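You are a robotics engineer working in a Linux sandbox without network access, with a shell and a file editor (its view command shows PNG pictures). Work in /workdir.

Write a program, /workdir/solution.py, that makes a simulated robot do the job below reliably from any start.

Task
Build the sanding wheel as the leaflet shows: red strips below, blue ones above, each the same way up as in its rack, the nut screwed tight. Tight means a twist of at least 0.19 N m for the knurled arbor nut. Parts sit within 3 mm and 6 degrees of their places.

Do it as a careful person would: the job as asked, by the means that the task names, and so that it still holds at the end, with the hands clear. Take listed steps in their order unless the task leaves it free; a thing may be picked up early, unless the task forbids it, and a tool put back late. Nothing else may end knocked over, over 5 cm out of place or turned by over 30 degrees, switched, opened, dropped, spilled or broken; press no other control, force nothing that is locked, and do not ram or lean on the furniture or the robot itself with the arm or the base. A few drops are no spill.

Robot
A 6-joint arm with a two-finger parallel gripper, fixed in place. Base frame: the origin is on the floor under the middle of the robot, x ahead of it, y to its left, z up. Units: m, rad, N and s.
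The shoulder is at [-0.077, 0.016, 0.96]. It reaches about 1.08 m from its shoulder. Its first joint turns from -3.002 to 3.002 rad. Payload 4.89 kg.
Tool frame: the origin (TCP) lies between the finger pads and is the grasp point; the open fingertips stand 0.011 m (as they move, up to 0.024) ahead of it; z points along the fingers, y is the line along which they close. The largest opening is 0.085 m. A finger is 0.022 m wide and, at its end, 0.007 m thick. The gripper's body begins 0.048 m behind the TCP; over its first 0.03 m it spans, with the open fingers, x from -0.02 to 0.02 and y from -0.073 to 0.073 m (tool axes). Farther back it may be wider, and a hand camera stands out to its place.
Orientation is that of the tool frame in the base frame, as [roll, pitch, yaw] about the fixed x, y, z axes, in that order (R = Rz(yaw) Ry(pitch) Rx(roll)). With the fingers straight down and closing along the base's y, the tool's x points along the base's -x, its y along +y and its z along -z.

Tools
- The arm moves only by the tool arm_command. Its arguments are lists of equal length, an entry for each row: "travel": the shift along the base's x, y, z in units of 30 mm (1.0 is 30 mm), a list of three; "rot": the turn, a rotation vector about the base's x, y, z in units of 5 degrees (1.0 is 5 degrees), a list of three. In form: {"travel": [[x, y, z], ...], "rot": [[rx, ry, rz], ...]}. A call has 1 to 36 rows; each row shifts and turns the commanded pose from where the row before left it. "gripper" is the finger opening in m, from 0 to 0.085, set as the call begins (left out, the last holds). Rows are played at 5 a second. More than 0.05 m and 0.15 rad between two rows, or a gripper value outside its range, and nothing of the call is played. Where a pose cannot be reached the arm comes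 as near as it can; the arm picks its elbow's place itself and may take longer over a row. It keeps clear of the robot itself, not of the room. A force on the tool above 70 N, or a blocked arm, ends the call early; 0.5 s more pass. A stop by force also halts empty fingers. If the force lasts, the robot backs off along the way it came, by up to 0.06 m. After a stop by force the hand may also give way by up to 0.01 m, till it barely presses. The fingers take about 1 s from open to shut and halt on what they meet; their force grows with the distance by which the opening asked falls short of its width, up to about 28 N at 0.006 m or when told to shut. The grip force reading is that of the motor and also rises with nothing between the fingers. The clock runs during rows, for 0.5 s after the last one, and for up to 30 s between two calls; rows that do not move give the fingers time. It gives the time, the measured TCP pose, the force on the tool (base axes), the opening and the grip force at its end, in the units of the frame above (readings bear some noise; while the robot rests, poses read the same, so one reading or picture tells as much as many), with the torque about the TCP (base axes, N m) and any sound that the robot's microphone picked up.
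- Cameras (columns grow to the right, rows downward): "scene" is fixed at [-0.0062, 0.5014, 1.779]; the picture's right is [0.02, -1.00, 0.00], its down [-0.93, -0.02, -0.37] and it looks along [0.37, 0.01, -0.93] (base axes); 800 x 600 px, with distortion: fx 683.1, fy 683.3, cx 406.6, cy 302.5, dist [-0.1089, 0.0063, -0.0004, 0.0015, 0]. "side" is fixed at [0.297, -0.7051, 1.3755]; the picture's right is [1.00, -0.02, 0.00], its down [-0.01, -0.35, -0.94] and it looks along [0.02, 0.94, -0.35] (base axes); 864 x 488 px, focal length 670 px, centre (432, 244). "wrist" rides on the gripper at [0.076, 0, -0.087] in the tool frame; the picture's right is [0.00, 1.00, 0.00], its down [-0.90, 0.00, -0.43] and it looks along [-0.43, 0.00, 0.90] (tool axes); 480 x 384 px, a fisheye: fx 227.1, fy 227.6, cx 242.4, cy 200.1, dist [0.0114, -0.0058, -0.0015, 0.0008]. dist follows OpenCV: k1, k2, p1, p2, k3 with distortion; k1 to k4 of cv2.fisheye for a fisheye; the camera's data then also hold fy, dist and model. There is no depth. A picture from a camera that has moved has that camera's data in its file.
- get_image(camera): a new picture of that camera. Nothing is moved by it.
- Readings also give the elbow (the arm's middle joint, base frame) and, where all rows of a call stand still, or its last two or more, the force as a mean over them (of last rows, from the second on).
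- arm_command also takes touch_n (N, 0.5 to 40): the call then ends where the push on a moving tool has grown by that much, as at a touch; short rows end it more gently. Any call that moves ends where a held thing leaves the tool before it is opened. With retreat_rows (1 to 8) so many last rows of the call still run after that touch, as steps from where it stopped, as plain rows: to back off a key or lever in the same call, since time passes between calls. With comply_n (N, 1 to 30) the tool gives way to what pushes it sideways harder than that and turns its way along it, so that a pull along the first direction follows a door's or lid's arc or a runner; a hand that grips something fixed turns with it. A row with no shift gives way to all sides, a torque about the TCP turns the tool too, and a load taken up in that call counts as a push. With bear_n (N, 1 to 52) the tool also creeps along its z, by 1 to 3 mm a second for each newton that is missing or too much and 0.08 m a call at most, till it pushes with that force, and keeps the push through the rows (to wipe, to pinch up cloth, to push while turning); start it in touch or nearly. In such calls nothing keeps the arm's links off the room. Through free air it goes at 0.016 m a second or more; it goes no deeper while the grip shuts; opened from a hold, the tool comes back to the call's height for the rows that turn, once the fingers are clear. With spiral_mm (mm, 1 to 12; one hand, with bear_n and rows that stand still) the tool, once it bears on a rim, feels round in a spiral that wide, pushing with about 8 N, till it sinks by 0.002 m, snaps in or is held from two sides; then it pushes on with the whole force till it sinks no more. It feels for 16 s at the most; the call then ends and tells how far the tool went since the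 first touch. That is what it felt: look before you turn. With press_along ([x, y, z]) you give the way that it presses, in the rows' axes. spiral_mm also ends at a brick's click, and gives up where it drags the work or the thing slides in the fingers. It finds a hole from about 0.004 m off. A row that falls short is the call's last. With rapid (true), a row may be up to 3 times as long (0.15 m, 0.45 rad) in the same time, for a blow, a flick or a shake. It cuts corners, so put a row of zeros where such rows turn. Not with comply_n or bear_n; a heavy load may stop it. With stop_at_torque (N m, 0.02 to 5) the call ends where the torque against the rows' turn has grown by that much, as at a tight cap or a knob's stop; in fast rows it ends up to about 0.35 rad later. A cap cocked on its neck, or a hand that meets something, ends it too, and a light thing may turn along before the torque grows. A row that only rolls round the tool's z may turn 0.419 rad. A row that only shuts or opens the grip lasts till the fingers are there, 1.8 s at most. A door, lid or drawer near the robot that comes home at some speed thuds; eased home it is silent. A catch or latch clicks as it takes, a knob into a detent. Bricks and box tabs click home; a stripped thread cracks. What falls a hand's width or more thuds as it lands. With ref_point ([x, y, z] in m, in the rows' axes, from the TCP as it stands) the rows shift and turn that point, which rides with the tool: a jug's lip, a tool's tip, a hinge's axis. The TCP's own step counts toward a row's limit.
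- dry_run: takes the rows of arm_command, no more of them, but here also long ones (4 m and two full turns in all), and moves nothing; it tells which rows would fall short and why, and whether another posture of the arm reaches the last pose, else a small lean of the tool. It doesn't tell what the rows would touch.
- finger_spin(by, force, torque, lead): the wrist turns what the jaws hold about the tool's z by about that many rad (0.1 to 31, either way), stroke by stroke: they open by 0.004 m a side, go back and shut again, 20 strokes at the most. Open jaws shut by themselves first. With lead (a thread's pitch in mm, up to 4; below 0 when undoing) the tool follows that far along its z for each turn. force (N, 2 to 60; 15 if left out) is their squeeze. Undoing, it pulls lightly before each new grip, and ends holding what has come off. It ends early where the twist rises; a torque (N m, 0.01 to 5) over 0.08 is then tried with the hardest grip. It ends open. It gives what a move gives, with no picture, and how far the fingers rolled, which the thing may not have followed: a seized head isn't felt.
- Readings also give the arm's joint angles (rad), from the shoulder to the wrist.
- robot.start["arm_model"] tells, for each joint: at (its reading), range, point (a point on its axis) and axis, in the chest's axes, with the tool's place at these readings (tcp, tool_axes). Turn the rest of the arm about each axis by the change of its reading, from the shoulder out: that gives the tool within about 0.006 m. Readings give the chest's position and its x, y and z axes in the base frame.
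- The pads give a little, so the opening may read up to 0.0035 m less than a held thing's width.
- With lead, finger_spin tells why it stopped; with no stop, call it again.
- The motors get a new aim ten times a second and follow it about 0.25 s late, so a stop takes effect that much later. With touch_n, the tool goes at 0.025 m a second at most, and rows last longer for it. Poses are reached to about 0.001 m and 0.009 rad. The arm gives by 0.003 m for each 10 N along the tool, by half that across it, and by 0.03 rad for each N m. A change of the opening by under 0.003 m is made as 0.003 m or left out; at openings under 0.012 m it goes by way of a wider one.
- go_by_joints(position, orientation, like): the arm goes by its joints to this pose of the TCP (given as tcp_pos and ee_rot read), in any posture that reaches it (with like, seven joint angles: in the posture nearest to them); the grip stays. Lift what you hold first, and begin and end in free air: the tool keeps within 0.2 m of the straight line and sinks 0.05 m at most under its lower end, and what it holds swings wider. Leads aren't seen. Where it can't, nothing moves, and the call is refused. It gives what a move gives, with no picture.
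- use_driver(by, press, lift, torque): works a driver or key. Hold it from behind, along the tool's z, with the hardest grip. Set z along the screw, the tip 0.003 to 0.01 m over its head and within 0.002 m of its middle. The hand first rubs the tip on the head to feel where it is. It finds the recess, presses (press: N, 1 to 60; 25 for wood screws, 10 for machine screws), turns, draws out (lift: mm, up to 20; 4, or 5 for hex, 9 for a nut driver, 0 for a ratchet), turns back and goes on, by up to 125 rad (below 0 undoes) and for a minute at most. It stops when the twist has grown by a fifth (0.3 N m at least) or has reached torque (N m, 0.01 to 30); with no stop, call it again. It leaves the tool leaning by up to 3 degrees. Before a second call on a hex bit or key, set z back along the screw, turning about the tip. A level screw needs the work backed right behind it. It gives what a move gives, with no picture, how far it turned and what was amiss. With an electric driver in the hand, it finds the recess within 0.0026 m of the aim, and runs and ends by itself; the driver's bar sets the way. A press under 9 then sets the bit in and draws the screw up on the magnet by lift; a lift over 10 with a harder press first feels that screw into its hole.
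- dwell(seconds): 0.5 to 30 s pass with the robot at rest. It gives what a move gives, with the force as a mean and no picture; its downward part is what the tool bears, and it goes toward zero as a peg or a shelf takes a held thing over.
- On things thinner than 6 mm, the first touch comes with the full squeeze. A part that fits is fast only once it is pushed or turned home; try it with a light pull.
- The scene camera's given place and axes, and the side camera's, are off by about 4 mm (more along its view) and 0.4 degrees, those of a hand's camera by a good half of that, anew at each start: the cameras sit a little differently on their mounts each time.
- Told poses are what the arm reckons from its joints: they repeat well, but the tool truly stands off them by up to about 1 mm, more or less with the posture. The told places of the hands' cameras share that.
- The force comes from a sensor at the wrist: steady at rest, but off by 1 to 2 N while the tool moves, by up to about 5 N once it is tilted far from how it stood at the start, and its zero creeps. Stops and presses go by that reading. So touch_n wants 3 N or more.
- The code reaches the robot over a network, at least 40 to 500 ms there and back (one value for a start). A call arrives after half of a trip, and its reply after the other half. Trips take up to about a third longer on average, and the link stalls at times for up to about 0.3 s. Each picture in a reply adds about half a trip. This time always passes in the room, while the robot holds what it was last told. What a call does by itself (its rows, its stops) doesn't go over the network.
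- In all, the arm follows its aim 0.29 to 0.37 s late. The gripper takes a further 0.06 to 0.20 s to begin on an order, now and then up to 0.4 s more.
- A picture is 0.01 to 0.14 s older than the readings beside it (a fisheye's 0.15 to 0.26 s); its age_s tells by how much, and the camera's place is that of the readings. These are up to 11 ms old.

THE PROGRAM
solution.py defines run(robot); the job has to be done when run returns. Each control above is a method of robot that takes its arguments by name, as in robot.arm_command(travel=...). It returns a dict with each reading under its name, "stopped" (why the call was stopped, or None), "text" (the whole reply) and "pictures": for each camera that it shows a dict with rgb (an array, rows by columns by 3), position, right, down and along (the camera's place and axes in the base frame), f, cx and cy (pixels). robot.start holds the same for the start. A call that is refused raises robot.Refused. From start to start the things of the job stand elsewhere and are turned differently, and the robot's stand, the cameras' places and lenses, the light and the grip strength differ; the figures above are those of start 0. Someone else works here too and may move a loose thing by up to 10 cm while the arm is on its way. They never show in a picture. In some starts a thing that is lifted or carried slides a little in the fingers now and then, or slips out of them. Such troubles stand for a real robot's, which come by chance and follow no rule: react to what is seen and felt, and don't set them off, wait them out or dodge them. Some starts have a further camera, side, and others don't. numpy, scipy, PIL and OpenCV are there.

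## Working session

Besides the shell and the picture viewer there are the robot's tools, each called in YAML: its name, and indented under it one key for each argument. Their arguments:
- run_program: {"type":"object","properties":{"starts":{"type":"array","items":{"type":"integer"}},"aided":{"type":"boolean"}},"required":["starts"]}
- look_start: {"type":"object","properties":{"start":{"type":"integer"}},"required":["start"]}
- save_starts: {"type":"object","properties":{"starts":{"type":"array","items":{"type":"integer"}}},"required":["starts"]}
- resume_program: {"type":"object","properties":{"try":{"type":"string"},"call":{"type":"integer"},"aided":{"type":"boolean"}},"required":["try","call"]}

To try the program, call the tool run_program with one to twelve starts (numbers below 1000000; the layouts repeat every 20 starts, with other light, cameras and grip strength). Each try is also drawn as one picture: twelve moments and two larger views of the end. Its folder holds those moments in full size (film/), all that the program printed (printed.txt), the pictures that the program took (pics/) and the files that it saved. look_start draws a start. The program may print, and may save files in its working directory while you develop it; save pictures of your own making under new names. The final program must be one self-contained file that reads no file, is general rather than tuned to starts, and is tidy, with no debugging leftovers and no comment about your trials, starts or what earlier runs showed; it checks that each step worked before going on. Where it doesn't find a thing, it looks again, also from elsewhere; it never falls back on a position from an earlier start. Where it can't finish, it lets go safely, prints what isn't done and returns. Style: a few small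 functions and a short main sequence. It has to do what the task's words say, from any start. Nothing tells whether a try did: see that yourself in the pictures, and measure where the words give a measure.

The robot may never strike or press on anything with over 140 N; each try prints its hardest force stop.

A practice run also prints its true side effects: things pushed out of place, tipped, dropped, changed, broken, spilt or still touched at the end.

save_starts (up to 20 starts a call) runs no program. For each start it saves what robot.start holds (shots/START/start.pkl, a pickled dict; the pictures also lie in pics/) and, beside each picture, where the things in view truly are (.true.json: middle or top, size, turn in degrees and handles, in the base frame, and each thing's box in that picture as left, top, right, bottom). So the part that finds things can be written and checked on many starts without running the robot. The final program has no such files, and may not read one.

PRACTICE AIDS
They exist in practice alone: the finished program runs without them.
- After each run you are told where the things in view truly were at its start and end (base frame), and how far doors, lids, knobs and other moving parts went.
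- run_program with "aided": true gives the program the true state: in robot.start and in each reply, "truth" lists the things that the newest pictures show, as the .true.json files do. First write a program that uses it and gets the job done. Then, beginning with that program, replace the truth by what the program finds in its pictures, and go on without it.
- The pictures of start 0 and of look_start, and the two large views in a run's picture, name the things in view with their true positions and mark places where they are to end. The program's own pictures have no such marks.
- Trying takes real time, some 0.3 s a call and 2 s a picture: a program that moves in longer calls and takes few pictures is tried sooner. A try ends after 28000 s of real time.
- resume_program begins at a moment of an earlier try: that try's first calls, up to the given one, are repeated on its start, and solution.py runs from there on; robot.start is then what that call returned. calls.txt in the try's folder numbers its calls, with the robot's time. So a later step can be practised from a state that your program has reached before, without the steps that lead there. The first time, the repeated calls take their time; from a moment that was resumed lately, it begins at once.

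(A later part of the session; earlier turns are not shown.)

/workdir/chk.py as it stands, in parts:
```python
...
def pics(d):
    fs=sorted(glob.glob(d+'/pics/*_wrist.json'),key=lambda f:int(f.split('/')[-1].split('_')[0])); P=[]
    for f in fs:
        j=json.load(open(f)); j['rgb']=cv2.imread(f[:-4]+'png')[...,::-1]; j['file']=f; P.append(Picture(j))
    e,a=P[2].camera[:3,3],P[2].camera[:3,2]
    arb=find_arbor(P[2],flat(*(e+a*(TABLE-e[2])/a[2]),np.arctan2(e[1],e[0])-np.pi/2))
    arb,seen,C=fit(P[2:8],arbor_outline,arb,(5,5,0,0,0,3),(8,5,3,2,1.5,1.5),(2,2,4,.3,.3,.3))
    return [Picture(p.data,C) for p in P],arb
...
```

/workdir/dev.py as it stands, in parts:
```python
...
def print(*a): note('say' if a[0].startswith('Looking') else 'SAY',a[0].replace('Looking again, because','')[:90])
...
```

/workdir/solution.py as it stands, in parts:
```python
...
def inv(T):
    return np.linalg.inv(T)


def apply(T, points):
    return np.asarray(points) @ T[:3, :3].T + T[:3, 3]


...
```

View /workdir/v/a.png

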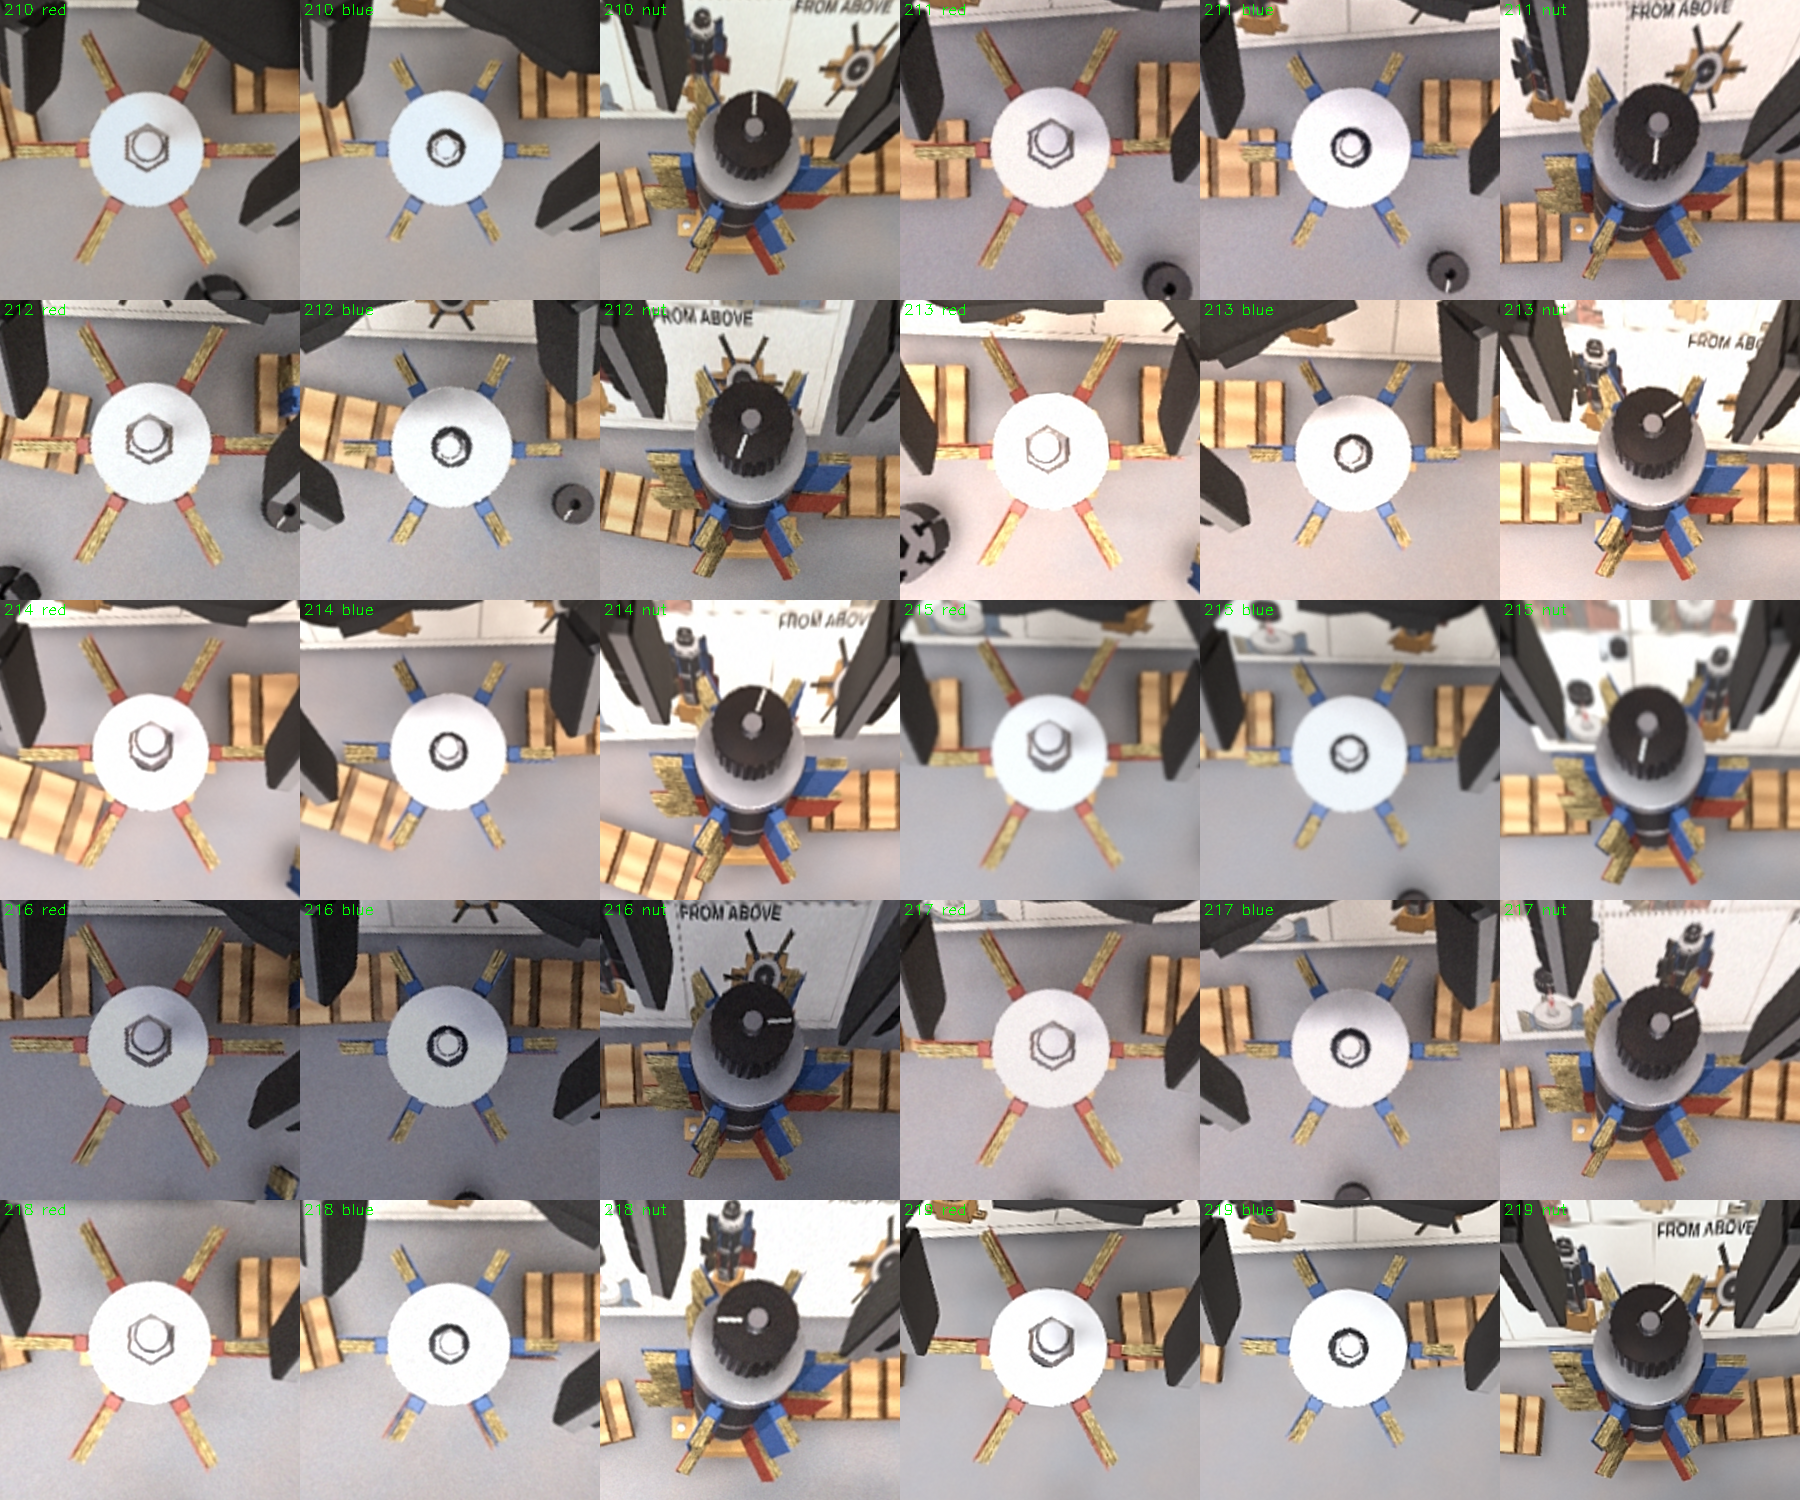

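```bash
cd /workdir && sed -n 900,1488p solution.py
```

```text
        return bool(grasps(thing, solids, [TILT[kind]]))
    rests_after = [ways_down(kind, inv(T) @ thing.pose)[0] for T in rough_grasps(thing, grown(solids, 0.004))[:1]]
    return any(uprightness(kind, rest) > uprightness(kind, thing.pose) + 0.5 for rest in rests_after)


def routes(start, end, hand, solids, detour):
    """Ways that go up or down, across as low as is clear, and to the end; some turn the hand at the detour's place."""
    solids = solids + [TABLE_TOP]
    least = min(0.012, *(clearance(at_height(T, 1.3), hand, solids) - 0.002 for T in (start, end)))
    for turn_at, lowest in itertools.product(([], [end], [start]), (max, min)):
        stops = [start] + [at_point(T, detour) for T in turn_at] + [end]
        for z in np.arange(lowest(start[2, 3], end[2, 3]), 1.16, 0.012):
            level = [at_height(T, z) for T in stops]
            across = [T for A, B in zip(level, level[1:]) for T in sweep(A, B)]
            if all(clearance(T, hand, solids) > least for T in across):
                yield sweep(start, level[0]), across + sweep(level[-1], end)
                break


# ---------------------------------------------------------------- the work place

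def wheel_places(arbor, racks):
    """Where the parts go, in the leaflet's order; slots far from the rack come first, those at the back last."""
    places, z = [], COLLAR - TABLE
    for kind in ("disc", "hub", "red", "disc", "hub", "blue", "disc", "nut"):
        if kind in RADIUS:
            z += HEIGHT[kind]
            places.append(Thing(kind, arbor @ flat(0, 0, z)))
        else:
            top = z - HEIGHT["hub"] + HEIGHT[kind]
            slots = [arbor @ flat(0, 0, top, k * np.pi / 3) @ flat(SLOT, 0, 0) for k in range(6)]
            slots.sort(key=lambda T: ((inv(arbor) @ T)[1, 3] > 0.01, -apart(T, racks[kind][2])))
            places += [Thing(kind, T) for T in slots]
    return places


class Bench:
    """What is known of the work place: what stands fast, what lies loose and what is on the wheel."""

    def __init__(self, arbor):
        self.arbor, self.places, self.built, self.loose = arbor, [], 0, []
        self.pictures, self.pictured, self.table, self.beyond = [], [], None, []
        self.doubt = None  # where a thing could not be taken
        self.sides = np.array([arbor[:3, :3] @ unit(-k * np.pi / 3) for k in range(4)])  # from right to left in front
        self.fixed = [block(arbor, -0.032, 0.032, -0.032, 0.032, TABLE + 0.042),
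                      block(arbor, -0.054, 0.054, -0.012, 0.012, TABLE + 0.012),
                      post(arbor, 0.023, COLLAR), post(arbor, 0.0093, HEX_TOP + 0.004), post(arbor, 0.006, STUD_TOP)]

    def solids(self, without=None, built=None):
        things = self.places[:self.built if built is None else built] + self.loose
        return self.fixed + self.beyond + [solid_of(thing) for thing in things if thing is not without]

    def side_of(self, T):
        return np.argmax(self.sides @ (T[:3, 3] - self.arbor[:3, 3]))

    def over_support(self, points):
        """How far each point is from the nearest thing on which a part can lie."""
        return gap(points, [TABLE_TOP] + self.fixed + [solid_of(t) for t in self.places[:self.built] + self.loose])

    def missing(self, kind):
        return sum(place.kind == kind for place in self.places[self.built:]) - sum(t.kind == kind for t in self.loose)

    def read_layout(self):
        """Takes the racks, the leaflet and the tray from the pictures; tells whether they were found."""
        racks = {colour: find_rack(self.pictures, self.arbor, colour) for colour in STRIP_LENGTH}
        leaflet = next((T for T in (find_leaflet(p, self.arbor) for p in self.pictures) if T is not None), None)
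        if leaflet is None or not all(racks.values()):
            return False
        self.places = wheel_places(self.arbor, racks)
        for colour, strips in racks.items():
            self.loose += [Thing(colour, T) for T in strips]
            middle = strips[2] @ flat(STRIP_LENGTH[colour] / 2, RACK_PITCH / 2, 0)
            self.fixed.append(block(middle, -0.036, 0.036, -0.116, 0.116, TABLE + 0.015))
        half, top = LEAFLET_WIDTH / 2 + 0.003, TABLE + LEAFLET_LENGTH * np.sin(LEAFLET_SLOPE)
        face = np.array([0, -np.sin(LEAFLET_SLOPE), np.cos(LEAFLET_SLOPE), -0.003]) @ inv(leaflet)
        back = (inv(self.arbor) @ leaflet)[1, 3] + 0.2
        self.beyond = [np.vstack([block(leaflet, -half, half, -0.003, 1, top), face]),
                       block(self.arbor, -2, 2, back, 1, 2)]
        self.beyond += [block(self.arbor, *area, TABLE + 0.03) for area in find_tray(self.pictures[0], self.arbor)]
        self.beyond += [block(self.arbor, x0, x1, -TABLE_FRONT, 1, TABLE + height) for x0, x1, height in OTHER_JOBS]
        colours = [self.table_colour(picture) for picture in self.pictures]
        dimmest = min(colours, key=np.sum)
        self.table = dimmest / dimmest[1] * min(colours[0][1], GLARE)
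        return True

    def table_colour(self, picture):
        return np.median(on_circles(picture, "rgb", self.arbor @ flat(0, -0.1, 0), [0.04, 0.06, 0.08]), axis=(0, 1))

    def in_sight(self, eye, point):
        solids = self.fixed + self.beyond + [solid_of(place, True) for place in self.places[:self.built]]
        return first_hit(eye, (point - eye)[None], solids)[0] > 1

    def find_fitted(self, pictures, place):
        """The pose of a part that is at this place of the wheel, right down or higher up, or None."""
        kind, views = place.kind, [self.view(picture, place.kind) for picture in pictures]
        guesses = [raised(place.pose, z) for z in np.arange(0, STUD_TOP + HEIGHT[kind] - place.pose[2, 3], 0.005)]
        if kind in RADIUS:
            guesses = [T @ flat(0, 0, 0, yaw * DEG) for T in guesses
                       for yaw in range(0, 60 if kind == "hub" else 1, 20)]
            T, seen = best_of(pictures, OUTLINE[kind], guesses, (1, 1, 4, 0, 0, 8 * (kind == "hub")))
            likeness = match(views, kind, [T], np.zeros(6), rounds=1)[1]
            seen = (seen + 0.2 * max(likeness, 0)) * (likeness > -0.15)
        else:
            T, seen, _ = match(views, kind, guesses[:7], (1, 1, 2, 0, 0, 2))
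        return T if seen > 0.5 and T[2, 3] > place.pose[2, 3] - 0.008 and apart(T, place.pose) < 0.005 else None

    def is_gone(self, place):
        """Whether the pictures show that a strip is no longer in its slot."""
        views = [self.view(picture, place.kind, without=place) for picture in self.pictures]
        return match(views, place.kind, [place.pose], (1, 1, 1, 0, 0, 2), rounds=3)[1] < -0.45

    def recount(self):
        """Makes the slots of the topmost hub that have lost their strips the next to be filled."""
        strips = itertools.takewhile(lambda place: place.kind not in RADIUS, self.places[:self.built][::-1])
        for place in list(filter(self.is_gone, strips)):
            self.places.remove(place)
            self.built -= 1
            self.places.insert(self.built, place)

    def read_rings(self):
        """Lists anew the discs, hubs and the nut that lie flat, each from the picture that shows it best."""
        self.loose, found = [thing for thing in self.loose if thing.kind not in RADIUS and thing.upright], []
        for picture in self.pictures:
            x = np.clip(apply(inv(self.arbor), picture.camera[:3, 3])[0], -0.2, 0.2)
            found += [(score, thing) for score, thing in find_rings(picture, self.arbor @ flat(x, 0, 0), 0.2, 0.3)
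                      if self.in_sight(picture.camera[:3, 3], at_height(thing.pose, TABLE + 0.005)[:3, 3])]
        if self.doubt is not None and any(apart(thing.pose, self.doubt) < 0.008 for _, thing in found):
            found = [(score, thing) for score, thing in found if apart(thing.pose, self.doubt) > 0.05]
        for score, thing in sorted(found, key=lambda entry: -entry[0]):
            overlaps = any(apart(thing.pose, ring.pose) <= RADIUS[thing.kind] + RADIUS[ring.kind] - 0.008
                           for ring in self.loose if ring.kind in RADIUS)
            if self.missing(thing.kind) and not overlaps:
                self.loose.append(thing)

    def view(self, picture, kind, without=None):
        """A picture with its evidence for such a part and how far the sight is free, known look-alikes left out."""
        eye, rays = picture.camera[:3, 3], picture.rays()
        things = [thing for thing in self.places[:-1][:self.built] + self.loose if thing is not without]
        alike = [thing for thing in things if thing.kind == kind or {thing.kind, kind} == {"hub", "nut"}]
        free = first_hit(eye, rays, [TABLE_TOP] + self.fixed + [solid_of(t, True) for t in things if t not in alike])
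        free *= free < first_hit(eye, rays, self.beyond + [solid_of(thing, True) for thing in alike])
        free *= apply(inv(self.arbor), eye + free[..., None] * rays)[..., 1] > -TABLE_FRONT
        hand = hand_points(round(picture.opening, 3))
        for side in (-1, 1):
            pixels = picture.project(apply(picture.tool, hand[(side * hand[:, 1] > 0) & (hand[:, 2] > -0.045)]))
            cv2.fillConvexPoly(free, cv2.convexHull(np.int32(pixels[pixels[:, 0] > -999] / 2)), 0)
        free = ndimage.minimum_filter(free.repeat(2, 0).repeat(2, 1), 3)
        return picture, np.dstack([evidence(picture, kind, self.table), free])

    def clues(self, kind):
        """Points, on or near something that bears, where the pictures agree on what looks like such a part."""
        grid = np.mgrid[OTHER_JOBS[0][1]:OTHER_JOBS[1][0]:0.006, -TABLE_FRONT:0.3:0.006, 0.005:0.2:0.01]
        points = apply(self.arbor, grid.reshape(3, -1).T)
        points, votes, voters = points[self.over_support(points) < 0.028], 0, 1
        for picture, maps in (self.view(picture, kind) for picture in self.pictures):
            body, pixels = np.maximum(maps[..., 1], 0) * (maps[..., 2] > 0), picture.project(points).T[::-1]
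            blobs = ndimage.gaussian_filter(body, RADIUS.get(kind, 0.012) / 0.004)
            blob, free = (ndimage.map_coordinates(layer, pixels, order=1) for layer in (blobs, maps[..., 2]))
            seen = np.linalg.norm(points - picture.camera[:3, 3], axis=1) < free + 0.004
            votes, voters = votes + blob * seen, voters + seen
        votes = votes / voters
        for _ in range(4):
            best = np.argmax(votes)
            if votes[best] > 0.06:
                yield points[best]
            votes = votes * (np.linalg.norm(points - points[best], axis=1) > 0.045)

    def is_bare(self, T):
        """Whether the nearest picture showed nothing round T but the table and parts that are known."""
        picture = min(self.pictures, key=lambda picture: apart(picture.camera, T))
        eye, points = picture.camera[:3, 3], circles(T, np.arange(0.005, 0.052, 0.005))
        ratios = np.nan_to_num(picture.sample("rgb", picture.project(points))) / self.table_colour(picture)
        ratios[first_hit(eye, points - eye, grown(map(solid_of, self.pictured), 0.008)) < 1] = 1
        ratios = ndimage.uniform_filter(ratios, (2, 3, 1))
        return np.abs(ratios - 1).max() < 0.3 and np.ptp(ratios, axis=2).max() < 0.12

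    def spare_spots(self, near):
        """Free spots on the table, away from the wheel; the roomiest and nearest first."""
        solids, found = self.solids(built=len(self.places)), []
        for x, y in itertools.product(np.arange(-0.3, 0.31, 0.02), np.arange(-0.17, 0.07, 0.02)):
            T = self.arbor @ flat(x, y, 0, np.pi / 2)
            room = gap(T[None, :3, 3], solids)[0]
            if room > 0.04 and np.hypot(x, y) > 0.14 and np.hypot(*T[:2, 3]) > 0.43:
                found.append((min(room, 0.065) - 0.05 * apart(T, near), T))
        return (T for _, T in sorted(found, key=lambda entry: -entry[0]) if self.is_bare(T))


# ---------------------------------------------------------------- looking round

FIRST_VIEWS = [(0, 0.05, 0.36), (-0.2, 0.05, 0.36), (0.2, 0.05, 0.36)]  # in the arbor's frame
MORE_VIEWS = [(0.27, 0.12, 0.36), (0.08, 0.14, 0.36), (-0.1, 0.14, 0.36), (-0.3, 0.12, 0.36),
              (-0.2, -0.06, 0.3), (0.12, -0.06, 0.3)]


def shape_of(arm, opening=0):
    """The points of the hand and of what it holds."""
    hand = hand_points(round(max(arm.width, opening), 3))
    return np.vstack([hand, points_of(arm.held)]) if arm.held else hand


def travel(arm, bench, target, **options):
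    """Goes to the target on a clear way; tells whether there was one."""
    hand = shape_of(arm, options.get("gripper", 0))
    for first, rest in routes(arm.tool, target, hand, bench.solids(), apply(bench.arbor, (0, -0.05, 0))):
        if arm.reaches(first + rest):
            if not (arm.play(rows_along(first), rest=0) and arm.play(rows_along(rest), **options)):
                raise Trouble("the arm was stopped on its way")
            return True
    return False


def overview(frame, x=0.0, y=0.05, z=0.36):
    return frame @ downward((x, y, z), -np.pi / 2)


def locate_arbor(arm):
    """Finds the arbor with the scene camera, or else with the wrist camera from several places."""
    scene = Picture(arm.robot.start["pictures"]["scene"])
    eye, sight = scene.camera[:3, 3], scene.camera[:3, 2]
    aim = eye + sight * (TABLE - eye[2]) / sight[2]
    frame = flat(*aim, np.arctan2(aim[1], aim[0]) - np.pi / 2)
    guess = find_arbor(scene, frame)
    frame = frame if guess is None else guess
    for x, y in ((0, 0.05), (0.15, 0), (-0.15, 0)):
        arm.play(rows_along(sweep(arm.tool, overview(frame, x, y))), gripper=0.085)
        arbor = find_arbor(arm.look(), frame)
        if arbor is not None:
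            return arbor
    raise Trouble("the arbor was not found")


def measure_arbor(arm, arbor):
    """Views from all round give both the arbor's exact place and how the wrist camera sits on its mount."""
    pictures = []
    for heading, height in ((-90, 0.29), (30, 0.205), (-30, 0.205), (-90, 0.205), (-150, 0.205), (-210, 0.205)):
        if not arm.play(rows_along(sweep(arm.tool, arbor @ downward((0, 0, height), heading * DEG)))):
            raise Trouble("the arm could not go round the arbor")
        pictures.append(arm.look())
    arm.rise(0.1)
    arbor, seen, arm.correction = fit(pictures, arbor_outline, arbor, (5, 5, 0, 0, 0, 3), (8, 5, 3, 2, 1.5, 1.5),
                                      (2, 2, 4, 0.3, 0.3, 0.3))
    if seen < 0.6:
        raise Trouble("the arbor could not be measured")
    return arbor


def look_from(arm, bench, spots):
    """Pictures from the spots; those that are out of reach are drawn toward the robot."""
    return [arm.look() for x, y, z in spots if any(
        travel(arm, bench, overview(bench.arbor, x, y - back, z), gripper=0.085) for back in (0, 0.04, 0.08, 0.14))]


def examine(arm, bench, kind, point):
    """Looks closely at a point from several sides, and lists the part if it lies there or sits on the wheel."""
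    (x, y, z), spots = apply(inv(bench.arbor), point), []
    for dx, dy in ((-0.095, 0.05), (0, -0.03), (0.095, 0.05), (0, 0.1)):
< truncated lines 257-280 >
...es and bench.pictures):
        raise Trouble("the racks or the leaflet were not found")
    for kind in filter(bench.missing, HEIGHT):
        for point in [*bench.clues(kind), bench.places[bench.built].middle]:
            if bench.missing(kind):
                examine(arm, bench, kind, point)


# ---------------------------------------------------------------- taking and putting down

def take(arm, bench, thing, ways):
    """Grips a loose thing in one of the ways, by choice one that lets the arm rise; tells whether it was reached."""
    kind = thing.kind
    for choosy, grasp in itertools.product((True, False), ways[:48:3]):
        if choosy and not arm.reaches(sweep(arm.tool, at_height(grasp, STUD_TOP + 0.06))):
            continue
        if travel(arm, bench, raised(grasp, 0.04), gripper=span(kind, inv(grasp) @ thing.pose) + SLACK):
            break
    else:
        return False
    picture = arm.look()
    bench.loose.remove(thing)
    bench.doubt = thing.pose
    found = refit(bench.view(picture, kind), thing)
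    if found is None:
        raise Trouble(f"the {kind} part is not where it was")
    grasp = (pose(found[:3, 3] - thing.pose[:3, 3]) if kind in RADIUS else found @ inv(thing.pose)) @ grasp
    arm.go(raised(grasp, 0.04))
    if not arm.go(grasp, step=0.005, touch_n=8):
        raise Trouble(f"the fingers met something beside the {kind} part")
    arm.grip(0)
    arm.held = Thing(kind, inv(grasp) @ found)
    if abs(arm.width - span(kind, arm.held.pose) + 0.001) > 0.004:
        let_go(arm)
        raise Trouble(f"the fingers did not shut on the {kind} part")
    bench.doubt = None
    return True


def lift(arm, bench):
    """Lifts the held thing a little and, if it is under the wheel, draws it out."""
    arm.rise(0.02, step=0.01)
    thing, wheel = Thing(arm.held.kind, arm.carried), [solid_of(place) for place in bench.places[:bench.built]]
    way = unit(np.arctan2(*(thing.middle - bench.arbor[:3, 3])[1::-1]))
    if wheel and thing.middle[2] < COLLAR and gap(points_of(thing), wheel).min() < 0.005:
        out = next(d for d in itertools.count(0, 0.005) if gap(points_of(thing) + d * way, wheel).min() > 0.005)
        arm.rise(np.clip(COLLAR - points_of(thing)[:, 2].max(), 0, 0.025), step=0.01)
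        arm.move(np.r_[out * way, 0, 0, 0], step=0.01)


def see_grip(arm, picture, sliding):
    """Sees how the thing lies between the fingers: across them, or how far down it has slid since."""
    kind, T = arm.held.kind, picture.tool @ arm.held.pose
    spread = ((0.2, 0.2, 3) if sliding else (1.5, 1.5, 0.3)) + (0, 0, 4 * (kind == "hub"))
    if sliding:
        T, seen = best_of([picture], OUTLINE[kind], [raised(T, -z * MM) for z in (0, 4, 8, 12)], spread)
    else:
        T, seen, _ = fit([picture], OUTLINE[kind], T, spread, (9, 4, 2.5, 1.5))
    if kind not in RADIUS:
        T, seen, _ = fit([picture], strip_outline(kind, "linear"), T, spread, (1.5, 1.5))
    if seen > 0.4:
        arm.held.pose = inv(picture.tool) @ T


def by_room(arm, place, count, solids):
    """The place in each of count turns, with the room that the hand has there; the roomiest first."""
    middle, hand = (place @ middle_of(arm.held.kind))[:3, 3], hand_round(arm.held.kind, arm.held.pose)
    turned = [flat(*middle, 2 * np.pi * k / count) @ pose(-middle) @ place for k in range(count)]
    return sorted(((rating(T @ inv(arm.held.pose), hand, solids), T) for T in turned), key=lambda entry: -entry[0])


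def lower(arm, target, force, step=0.005):
    """Lowers the held thing toward its target till it bears; tells how far above the target it ends."""
    arm.rise(target[2, 3] - arm.carried[2, 3] - 0.003, step=step, touch_n=force)
    return arm.carried[2, 3] - target[2, 3]


def let_go(arm, rise=0.03):
    arm.held = None
    arm.grip(min(arm.width + SLACK, 0.085))
    arm.rise(rise, step=0.015)


def put_aside(arm, bench):
    """Puts the held thing on a free spot of the table, as nearly upright as the hand allows."""
    kind, solids = arm.held.kind, bench.solids(built=len(bench.places))
    spots = list(itertools.islice(bench.spare_spots(arm.tool), 20))
    ways = ways_down(kind, arm.held.pose) or rests(kind)[:1]
    for rest, choosy, spot in itertools.product(ways, (True, False), spots):
        for T in [T for room, T in by_room(arm, spot @ rest, 24, solids)[:12:2] if room > 0]:
            place = settled(kind, T)
            if (not choosy or is_handy(place, solids)) and travel(arm, bench, raised(T, 0.02) @ inv(arm.held.pose)):
                height = lower(arm, T, 5, step=0.004)
                let_go(arm)
                if height > 0.008:
                    raise Trouble(f"the {kind} part did not come down as it should")
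                return bench.loose.append(place)
    raise Trouble("there is no free spot on the table")


def move_aside(arm, bench, thing):
    """Moves a thing to a free spot; tells whether it could be reached."""
    solids = bench.solids(thing)
    if not take(arm, bench, thing, thing.upright and grasps(thing, solids, PAD_PLACE) or rough_grasps(thing, solids)):
        return False
    lift(arm, bench)
    put_aside(arm, bench)
    return True


def fetch(arm, bench, kind):
    """Takes the part of this kind that is nearest to the arbor, having moved what has fallen or would be shut in."""
    unmoved = list(bench.loose)
    for _ in range(10):
        things = sorted(bench.loose, key=lambda thing: (not thing.upright, apart(thing.pose, bench.arbor)))
        wanted = next((thing for thing in things if thing.kind == kind), None)
        if wanted is None:
            raise Trouble(f"no {kind} part was found")
        wheel = bench.fixed + bench.beyond + [solid_of(place) for place in bench.places[:bench.built + 1]]
        shut_in = [thing for thing in things if thing is not wanted and apart(thing.pose, bench.arbor) < 0.16
                   and thing.upright and not grasps(thing, wheel, [0, TILT[thing.kind]])]
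        if any(move_aside(arm, bench, thing) for thing in [t for t in things if not t.upright] + shut_in):
            continue
        if wanted.upright and take(arm, bench, wanted, grasps(wanted, bench.solids(wanted), [TILT[kind]])):
            see_grip(arm, arm.look(), sliding=False)
            return lift(arm, bench)
        near = [thing for thing in things if thing in unmoved and apart(thing.pose, wanted.pose) < 0.11]
        if not any(move_aside(arm, bench, thing) for thing in sorted(near, key=lambda t: apart(t.pose, wanted.pose))):
            break
    bench.doubt = wanted.pose
    raise Trouble(f"the {kind} part cannot be reached")


# ---------------------------------------------------------------- building

def slide_on(arm, bench, place):
    """Puts a disc, a hub or the nut onto the arbor, feeling round for the way down if it bears too soon."""
    kind, hover = place.kind, STUD_TOP + 0.004 + HEIGHT[place.kind] - place.pose[2, 3]
    turns = by_room(arm, place.pose, 6 if kind == "hub" else 24, bench.solids())
    for target in [T for k, (room, T) in enumerate(turns) if k < 4 or room > 0]:
        if travel(arm, bench, raised(target, hover + 0.008) @ inv(arm.held.pose)):
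            break
    else:
        raise Trouble(f"there is no way to the {kind} part's place")
    see_grip(arm, arm.look(), sliding=True)
    arm.go(raised(target, hover) @ inv(arm.held.pose))
    if lower(arm, target, 8, step=0.003 if kind == "nut" else 0.005) > SEATED[kind]:
        arm.play([], bear_n=8, spiral_mm=2, press_along=[0, 0, -1])
    felt = arm.carried[2, 3] - target[2, 3]
    if felt > hover - 0.012:
        raise Trouble(f"the {kind} part did not go over the stud")
    let_go(arm)
    T = bench.find_fitted([arm.look()], place)
    if (felt if T is None else T[2, 3] - place.pose[2, 3]) > SEATED[kind]:
        raise Trouble(f"the {kind} part did not go down")


def see_hub(picture, hub):
    guesses = [hub.pose @ flat(0, 0, 0, yaw * DEG) for yaw in range(-4, 5, 2)]
    T, seen = best_of([picture], hub_outline, guesses, (1, 1, 0, 0, 0, 4))
    return T if seen > 0.35 else hub.pose


def carry_round(arm, bench, place):
    """Carries a strip to its slot's side, low round the front of the wheel, where it would fall within reach."""
    first, last = bench.side_of(arm.tool), bench.side_of(place.pose)
    sides = range(last, first, np.sign(first - last) or 1)[::-1] or [last]
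    turns = sweep(arm.tool, place.pose @ inv(arm.held.pose))
    for count, side in enumerate(sides, 1):
        point = bench.arbor[:3, 3] + 0.12 * bench.sides[side] + (0, 0, 0.096)
        stop = at_point(turns[count * (len(turns) - 1) // len(sides)], point)
        if clearance(stop, shape_of(arm), bench.solids()) > 0.005:
            travel(arm, bench, stop)


def enter_slot(arm, bench, hub, place):
    """Lowers the strip into its slot, feeling round if it lands on the rim; tells whether it went right down."""
    hover, beside = HEIGHT["hub"] + 0.003, pose(0.045 * bench.sides[bench.side_of(place.pose)])
    if not travel(arm, bench, beside @ raised(place.pose, hover + 0.005) @ inv(arm.held.pose)):
        raise Trouble("there is no way to the slot")
    picture = arm.look()
    see_grip(arm, picture, sliding=True)
    target = see_hub(picture, hub) @ inv(hub.pose) @ place.pose
    arm.go(raised(target, hover) @ pose(arm.bias) @ inv(arm.held.pose))
    if not arm.rise(-0.008, step=0.0015, touch_n=6) or lower(arm, target, 8) > SEATED[place.kind]:
        arm.play([], bear_n=7, spiral_mm=2.5)
    x, y, z = (inv(target) @ arm.carried)[:3, 3]
    if z > SEATED[place.kind] or np.hypot(x, y) > 0.005:
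        arm.rise(hover + 0.002 - z, step=0.005)
        return False
    arm.bias = np.clip(0.7 * arm.bias + 0.3 * np.array([x, y, 0]), -0.0015, 0.0015)
    arm.rise(0.001)
    return True


def insert(arm, bench, place):
    """Puts a strip into its slot and turns the hub by it to the middle of its play."""
    hub = next(thing for thing in bench.places[bench.built::-1] if thing.kind == "hub")
    carry_round(arm, bench, place)
    if not any(enter_slot(arm, bench, hub, place) for _ in range(2)):
        raise Trouble(f"a {place.kind} strip did not go into its slot")
    for _ in range(3):
        angle = yaw_of(inv(hub.pose) @ see_hub(arm.look(), hub))
        if abs(angle) < 1.8 * DEG:
            break
        arm.go(hub.pose @ flat(0, 0, 0, -0.8 * angle) @ inv(hub.pose) @ arm.tool)
    let_go(arm, 0.04)
    arm.move(np.r_[0.045 * place.pose[:3, 0], 0, 0, 0])
    if bench.find_fitted([arm.look()], place) is None:
        raise Trouble(f"a {place.kind} strip is not in its slot")


def straighten(arm, bench, strips):
    """Looks down on the strips of a hub and pinches those that stick askew in their slots, which sets them straight."""
    arm.grip(0.085)
    viewpoint = arm.tool
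    for _ in range(2):
        picture = arm.look()
        angles = np.array([skew(picture, strip) for strip in strips])
        angles -= np.median(angles) / 2  # a turn of the hub shows twice as large
        for strip in itertools.compress(strips, np.abs(angles) > 4.2 * DEG):
            grasp = grasp_pose(Thing(strip.kind, strip.pose @ flat(0.005, 0, 0)), 0, 0)
            if travel(arm, bench, raised(grasp, 0.035), gripper=STRIP_WIDTH + SLACK):
                if arm.go(grasp, step=0.005, touch_n=8):
                    arm.grip(0)
                let_go(arm, 0.035)
        if apart(arm.tool, viewpoint) < 0.002 or not travel(arm, bench, viewpoint, gripper=0.085):
            return


def tighten(arm, bench):
    """Spins the nut down till the twist rises; it then has to sit on the top disc."""
    place, tight = bench.places[-1], False
    ways = grasps(place, bench.solids(place), [0])
    if not any(travel(arm, bench, raised(T, 0.035), gripper=2 * RADIUS["nut"] + SLACK) for T in ways[:12:3]):
        raise Trouble("there is no way to the nut")
    for _ in range(8):
        nut = bench.find_fitted([arm.look()], place)
        if nut is None:
            bench.built -= 1
            raise Trouble("the nut is not on the stud")
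        if tight:
            break
        arm.go(grasp_pose(Thing("nut", at_height(place.pose, max(nut[2, 3], place.pose[2, 3]))), yaw_of(arm.tool), 0),
               step=0.005, touch_n=8)
        arm.reply = arm.robot.finger_spin(by=31, lead=PITCH, torque=TIGHT)
        tight = "torque asked for" in str(arm.reply["stopped"])
        let_go(arm, 0.02)
    if not tight or nut[2, 3] > place.pose[2, 3] + 0.003:
        raise Trouble("the nut does not come tight on the top disc")


def free_hand(arm, bench):
    """Lifts the hand clear and puts what it holds on a free spot."""
    arm.rise(0.04 * (arm.tool[2, 3] < STUD_TOP + 0.05), step=0.01)
    if arm.held:
        put_aside(arm, bench)


def build(arm, bench):
    """Fits the parts in their order; after a mishap it puts down what it holds and looks the bench over again."""
    mishaps = collections.Counter()
    while True:
        try:
            free_hand(arm, bench)
            survey(arm, bench)
            bench.doubt, bench.pictured = None, list(bench.loose)
            for place in bench.places[bench.built:]:
                fetch(arm, bench, place.kind)
                (slide_on if place.kind in RADIUS else insert)(arm, bench, place)
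                bench.built += 1
                if place.kind == "disc" and bench.built > 1:
                    straighten(arm, bench, bench.places[bench.built - 7:bench.built - 1])
            return tighten(arm, bench)
        except (Trouble, arm.robot.Refused) as trouble:
            print(f"Looking again, because {trouble}.")
            mishaps[bench.built] += 1
            if mishaps[bench.built] > 7:
                raise


def inspect(arm, bench):
    bench.pictures = look_from(arm, bench, FIRST_VIEWS[::-1])
    if bench.pictures and any(bench.is_gone(place) for place in bench.places if place.kind not in RADIUS):
        raise Trouble("a strip has come out of the wheel")


def stand_clear(arm, bench):
    """Puts down what is still held, if need be right under the hand, and lifts the hand away."""
    with contextlib.suppress(Trouble, arm.robot.Refused):
        free_hand(arm, bench)
    with contextlib.suppress(Trouble, arm.robot.Refused):
        if arm.held:
            lower(arm, at_height(arm.carried, TABLE), 5)
            let_go(arm)
        travel(arm, bench, overview(bench.arbor), gripper=0.085)


def run(robot):
    arm, bench = Arm(robot), None
    try:
        bench = Bench(measure_arbor(arm, locate_arbor(arm)))
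        build(arm, bench)
        inspect(arm, bench)
        print("The wheel is built and the nut is tight.")
    except (Trouble, robot.Refused) as trouble:
        left = ", ".join(place.kind for place in bench.places[bench.built:]) if bench and bench.places else "all"
        print(f"The wheel is not finished, because {trouble}. Parts not yet put on: {left or 'none'}.")
    if bench:
        stand_clear(arm, bench)
```

```bash
cd /workdir && for d in runs/041_start21?; do echo "== $d"; grep -n "finger_spin" $d/calls.txt | tail -2 | cut -c1-260; done; ls runs/041_start210; head -5 runs/041_start210/calls.txt | cut -c1-200; cat t85.py; cat runs/041_start*/printed.txt | sort | uniq -c
```

```text
== runs/041_start210
567:567 947.7 s finger_spin
572:572 990.2 s finger_spin
== runs/041_start211
536:536 997.8 s finger_spin
541:541 1049.4 s finger_spin
== runs/041_start212
778:778 1314.3 s finger_spin
783:783 1355.6 s finger_spin
== runs/041_start213
540:540 1038.5 s finger_spin
545:545 1080.8 s finger_spin
== runs/041_start214
954:954 1503.1 s finger_spin
959:959 1544.7 s finger_spin
== runs/041_start215
802:802 1294.1 s finger_spin
807:807 1336.2 s finger_spin
== runs/041_start216
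635:635 1039.1 s finger_spin
640:640 1081.3 s finger_spin
== runs/041_start217
611:611 1001.9 s finger_spin
616:616 1043.7 s finger_spin
== runs/041_start218
782:782 1473.6 s finger_spin
787:787 1516.9 s finger_spin
== runs/041_start219
705:705 1322.6 s finger_spin
710:710 1367.2 s finger_spin
calls.txt
film
film.png
pics
printed.txt
solution.py
1 3.8 s arm_command
2 3.9 s get_image
3 6.0 s arm_command
4 6.1 s get_image
5 10.7 s arm_command
import sys; ks=[int(a) for a in sys.argv[2:]]; d=sys.argv[1]
exec(open('chk.py').read().replace("__name__=='__main__'","False"))
P,arb=pics('runs/'+d); T=[]
for k in ks:
    im=cv2.resize(P[k].data['rgb'],(600,480)); cv2.putText(im,str(k),(5,20),0,.7,(0,255,0),2); T.append(im)
while len(T)%3: T.append(0*T[0])
cv2.imwrite('v/a.png',np.vstack([np.hstack(T[i:i+3]) for i in range(0,len(T),3)])[...,::-1])
for k,p in enumerate(P[:22]): print(k,p.data['file'][-14:-11],np.round(apply(inv(arb),p.camera[:3,3])*1e3),end='; ')
      2 Looking again, because a red strip did not go into its slot.
      8 Looking again, because the blue part is not in the fingers.
      2 Looking again, because the disc part is not in the fingers.
      2 Looking again, because the disc part is not where it was.
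      1 Looking again, because the fingers did not shut on the disc part.
      4 Looking again, because the red part is not in the fingers.
     10 The wheel is built and the nut is tight.
```

View /workdir/runs/041_start218/film.png

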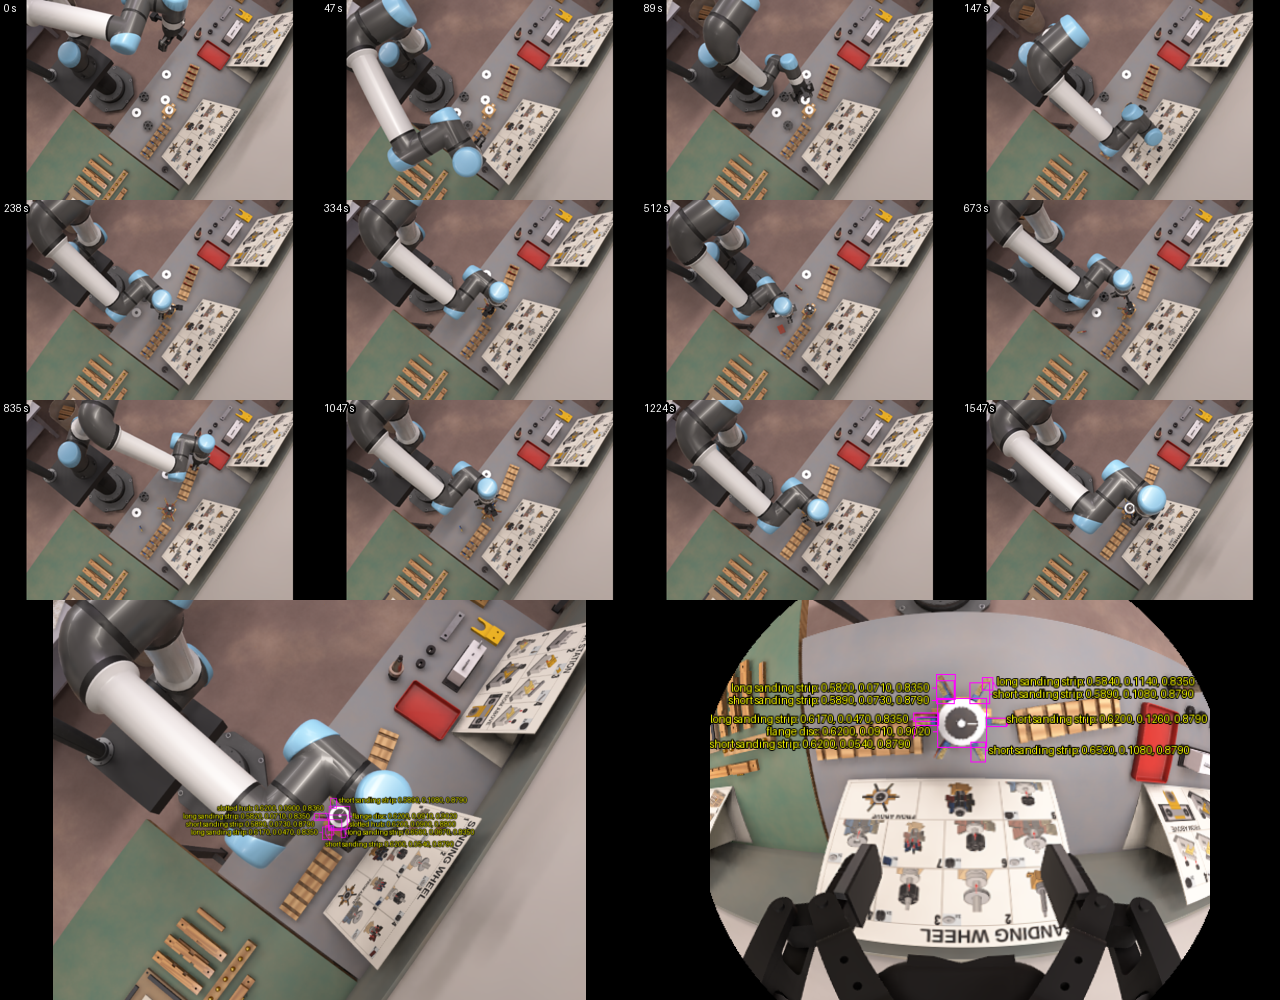

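```bash
cd /workdir && ls runs/041_start218/film; cmp solution.py runs/041_start218/solution.py && echo same; python3 - <<'E'
import cv2,glob,numpy as np
fs=sorted(glob.glob('/workdir/runs/041_start218/film/*.png')); print(fs)
ims=[cv2.imread(f) for f in fs]; print([i.shape for i in ims])
T=[cv2.resize(i[170:470,200:560],(600,500)) for i in ims[4:10]]
cv2.imwrite('/workdir/v/b.png',np.vstack([np.hstack(T[:3]),np.hstack(T[3:])]))
E
python3 - <<'E'
import sys
exec(open('/workdir/chk.py').read().replace("__name__=='__main__'","False"))
for d,a,b in (('041_start218',20,100),('041_start210',8,30),('041_start212',20,80)):
    P,arb=pics('/workdir/runs/'+d); print(d)
    print('; '.join('%d %s'%(k,np.round(apply(inv(arb),P[k].camera[:3,3])*1e3).astype(int).tolist()) for k in range(a,b)))
E
```

```text
00_0s.png
01_47s.png
02_89s.png
03_147s.png
04_238s.png
05_334s.png
06_512s.png
07_673s.png
08_835s.png
09_1047s.png
10_1224s.png
11_1547s.png
same
['/workdir/runs/041_start218/film/00_0s.png', '/workdir/runs/041_start218/film/01_47s.png', '/workdir/runs/041_start218/film/02_89s.png', '/workdir/runs/041_start218/film/03_147s.png', '/workdir/runs/041_start218/film/04_238s.png', '/workdir/runs/041_start218/film/05_334s.png', '/workdir/runs/041_start218/film/06_512s.png', '/workdir/runs/041_start218/film/07_673s.png', '/workdir/runs/041_start218/film/08_835s.png', '/workdir/runs/041_start218/film/09_1047s.png', '/workdir/runs/041_start218/film/10_1224s.png', '/workdir/runs/041_start218/film/11_1547s.png']
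[(400, 640, 3), (400, 640, 3), (400, 640, 3), (400, 640, 3), (400, 640, 3), (400, 640, 3), (400, 640, 3), (400, 640, 3), (400, 640, 3), (400, 640, 3), (400, 640, 3), (400, 640, 3)]
041_start218
20 [-4, -7, 234]; 21 [138, -54, 192]; 22 [138, -54, 153]; 23 [-3, -5, 352]; 24 [-3, -6, 259]; 25 [-102, -56, 171]; 26 [-104, -56, 131]; 27 [14, 3, 247]; 28 [-30, 0, 204]; 29 [14, 0, 243]; 30 [-138, -67, 170]; 31 [-140, -66, 129]; 32 [6, -8, 246]; 33 [-16, 28, 202]; 34 [7, -11, 242]; 35 [-175, -74, 169]; 36 [-176, -75, 130]; 37 [-5, -9, 247]; 38 [16, 27, 203]; 39 [-6, -12, 242]; 40 [-212, -84, 171]; 41 [-213, -84, 130]; 42 [-11, 1, 247]; 43 [-11, 1, 248]; 44 [0, -22, 443]; 45 [-200, -23, 443]; 46 [200, -23, 443]; 47 [270, 47, 442]; 48 [81, 68, 444]; 49 [-99, 67, 442]; 50 [-301, 48, 442]; 51 [-200, -132, 383]; 52 [121, -134, 383]; 53 [-96, -84, 217]; 54 [-2, -165, 178]; 55 [94, -84, 258]; 56 [-2, -35, 217]; 57 [0, -121, 218]; 58 [94, -201, 177]; 59 [190, -120, 178]; 60 [94, -70, 258]; 61 [34, -165, 127]; 62 [140, -133, 147]; 63 [285, -130, 71]; 64 [327, -236, 71]; 65 [-79, -204, 164]; 66 [-80, -205, 124]; 67 [8, -9, 247]; 68 [-14, 28, 202]; 69 [-13, 28, 202]; 70 [9, -10, 242]; 71 [201, -144, 164]; 72 [202, -143, 124]; 73 [-5, -11, 246]; 74 [14, 26, 202]; 75 [12, 27, 202]; 76 [11, 27, 202]; 77 [-11, -12, 239]; 78 [-249, -94, 171]; 79 [-250, -93, 130]; 80 [-12, 1, 247]; 81 [31, 2, 204]; 82 [30, 4, 204]; 83 [-15, 5, 243]; 84 [92, -29, 170]; 85 [207, -94, 164]; 86 [209, -95, 124]; 87 [28, -28, 247]; 88 [-16, -27, 203]; 89 [6, 12, 243]; 90 [-286, -102, 171]; 91 [-287, -102, 130]; 92 [-29, -28, 246]; 93 [15, -26, 203]; 94 [16, -26, 203]; 95 [-7, 14, 243]; 96 [117, -158, 173]; 97 [118, -157, 134]; 98 [-2, -6, 333]; 99 [-2, -6, 276]
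041_start210
8 [1, -26, 453]; 9 [-199, -27, 453]; 10 [201, -27, 453]; 11 [25, 24, 189]; 12 [-32, -70, 184]; 13 [1, -26, 452]; 14 [-199, -27, 453]; 15 [201, -27, 453]; 16 [-76, -147, 183]; 17 [-77, -145, 142]; 18 [2, -7, 342]; 19 [0, -3, 242]; 20 [102, -36, 202]; 21 [102, -36, 162]; 22 [2, -3, 360]; 23 [2, -3, 268]; 24 [-89, -47, 180]; 25 [-89, -48, 140]; 26 [11, -3, 257]; 27 [-35, -3, 212]; 28 [9, -3, 251]; 29 [-126, -56, 181]
041_start212
20 [-121, -52, 173]; 21 [-123, -52, 133]; 22 [13, -2, 249]; 23 [-32, -2, 206]; 24 [13, -3, 246]; 25 [-159, -44, 173]; 26 [-159, -45, 133]; 27 [3, -12, 249]; 28 [-17, 28, 206]; 29 [-16, 28, 206]; 30 [-15, 28, 206]; 31 [7, -11, 246]; 32 [-197, -38, 172]; 33 [-197, -38, 132]; 34 [-10, -8, 249]; 35 [13, 27, 206]; 36 [-9, -12, 246]; 37 [-232, -29, 173]; 38 [-234, -30, 132]; 39 [-12, 5, 248]; 40 [33, 1, 204]; 41 [-13, 1, 244]; 42 [-160, -213, 167]; 43 [-159, -214, 127]; 44 [31, -29, 249]; 45 [-15, -28, 206]; 46 [7, 11, 245]; 47 [-270, -22, 172]; 48 [-271, -23, 132]; 49 [2, -23, 445]; 50 [-198, -23, 445]; 51 [203, -23, 445]; 52 [273, 47, 445]; 53 [82, 68, 445]; 54 [-97, 67, 445]; 55 [-297, 47, 445]; 56 [-198, -133, 384]; 57 [123, -133, 385]; 58 [-268, -43, 181]; 59 [-174, -123, 180]; 60 [-78, -43, 260]; 61 [-174, 6, 180]; 62 [-165, 46, 150]; 63 [-135, -151, 102]; 64 [-18, -224, 167]; 65 [-21, -223, 127]; 66 [-26, -26, 249]; 67 [-26, -25, 251]; 68 [3, -22, 445]; 69 [-197, -23, 445]; 70 [202, -23, 446]; 71 [43, -202, 166]; 72 [44, -203, 128]; 73 [-26, -24, 250]; 74 [18, -26, 207]; 75 [-5, 13, 247]; 76 [260, -127, 176]; 77 [260, -127, 136]; 78 [1, -6, 336]; 79 [1, -6, 279]
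```

```bash
cd /workdir && python3 t85.py 041_start218 40 41 42 43 44 45 46 53 58 >/dev/null && cp v/a.png v/c.png && python3 t85.py 041_start210 8 11 12 13 16 17 >/dev/null && cp v/a.png v/d.png
```

```text
(no output)
```

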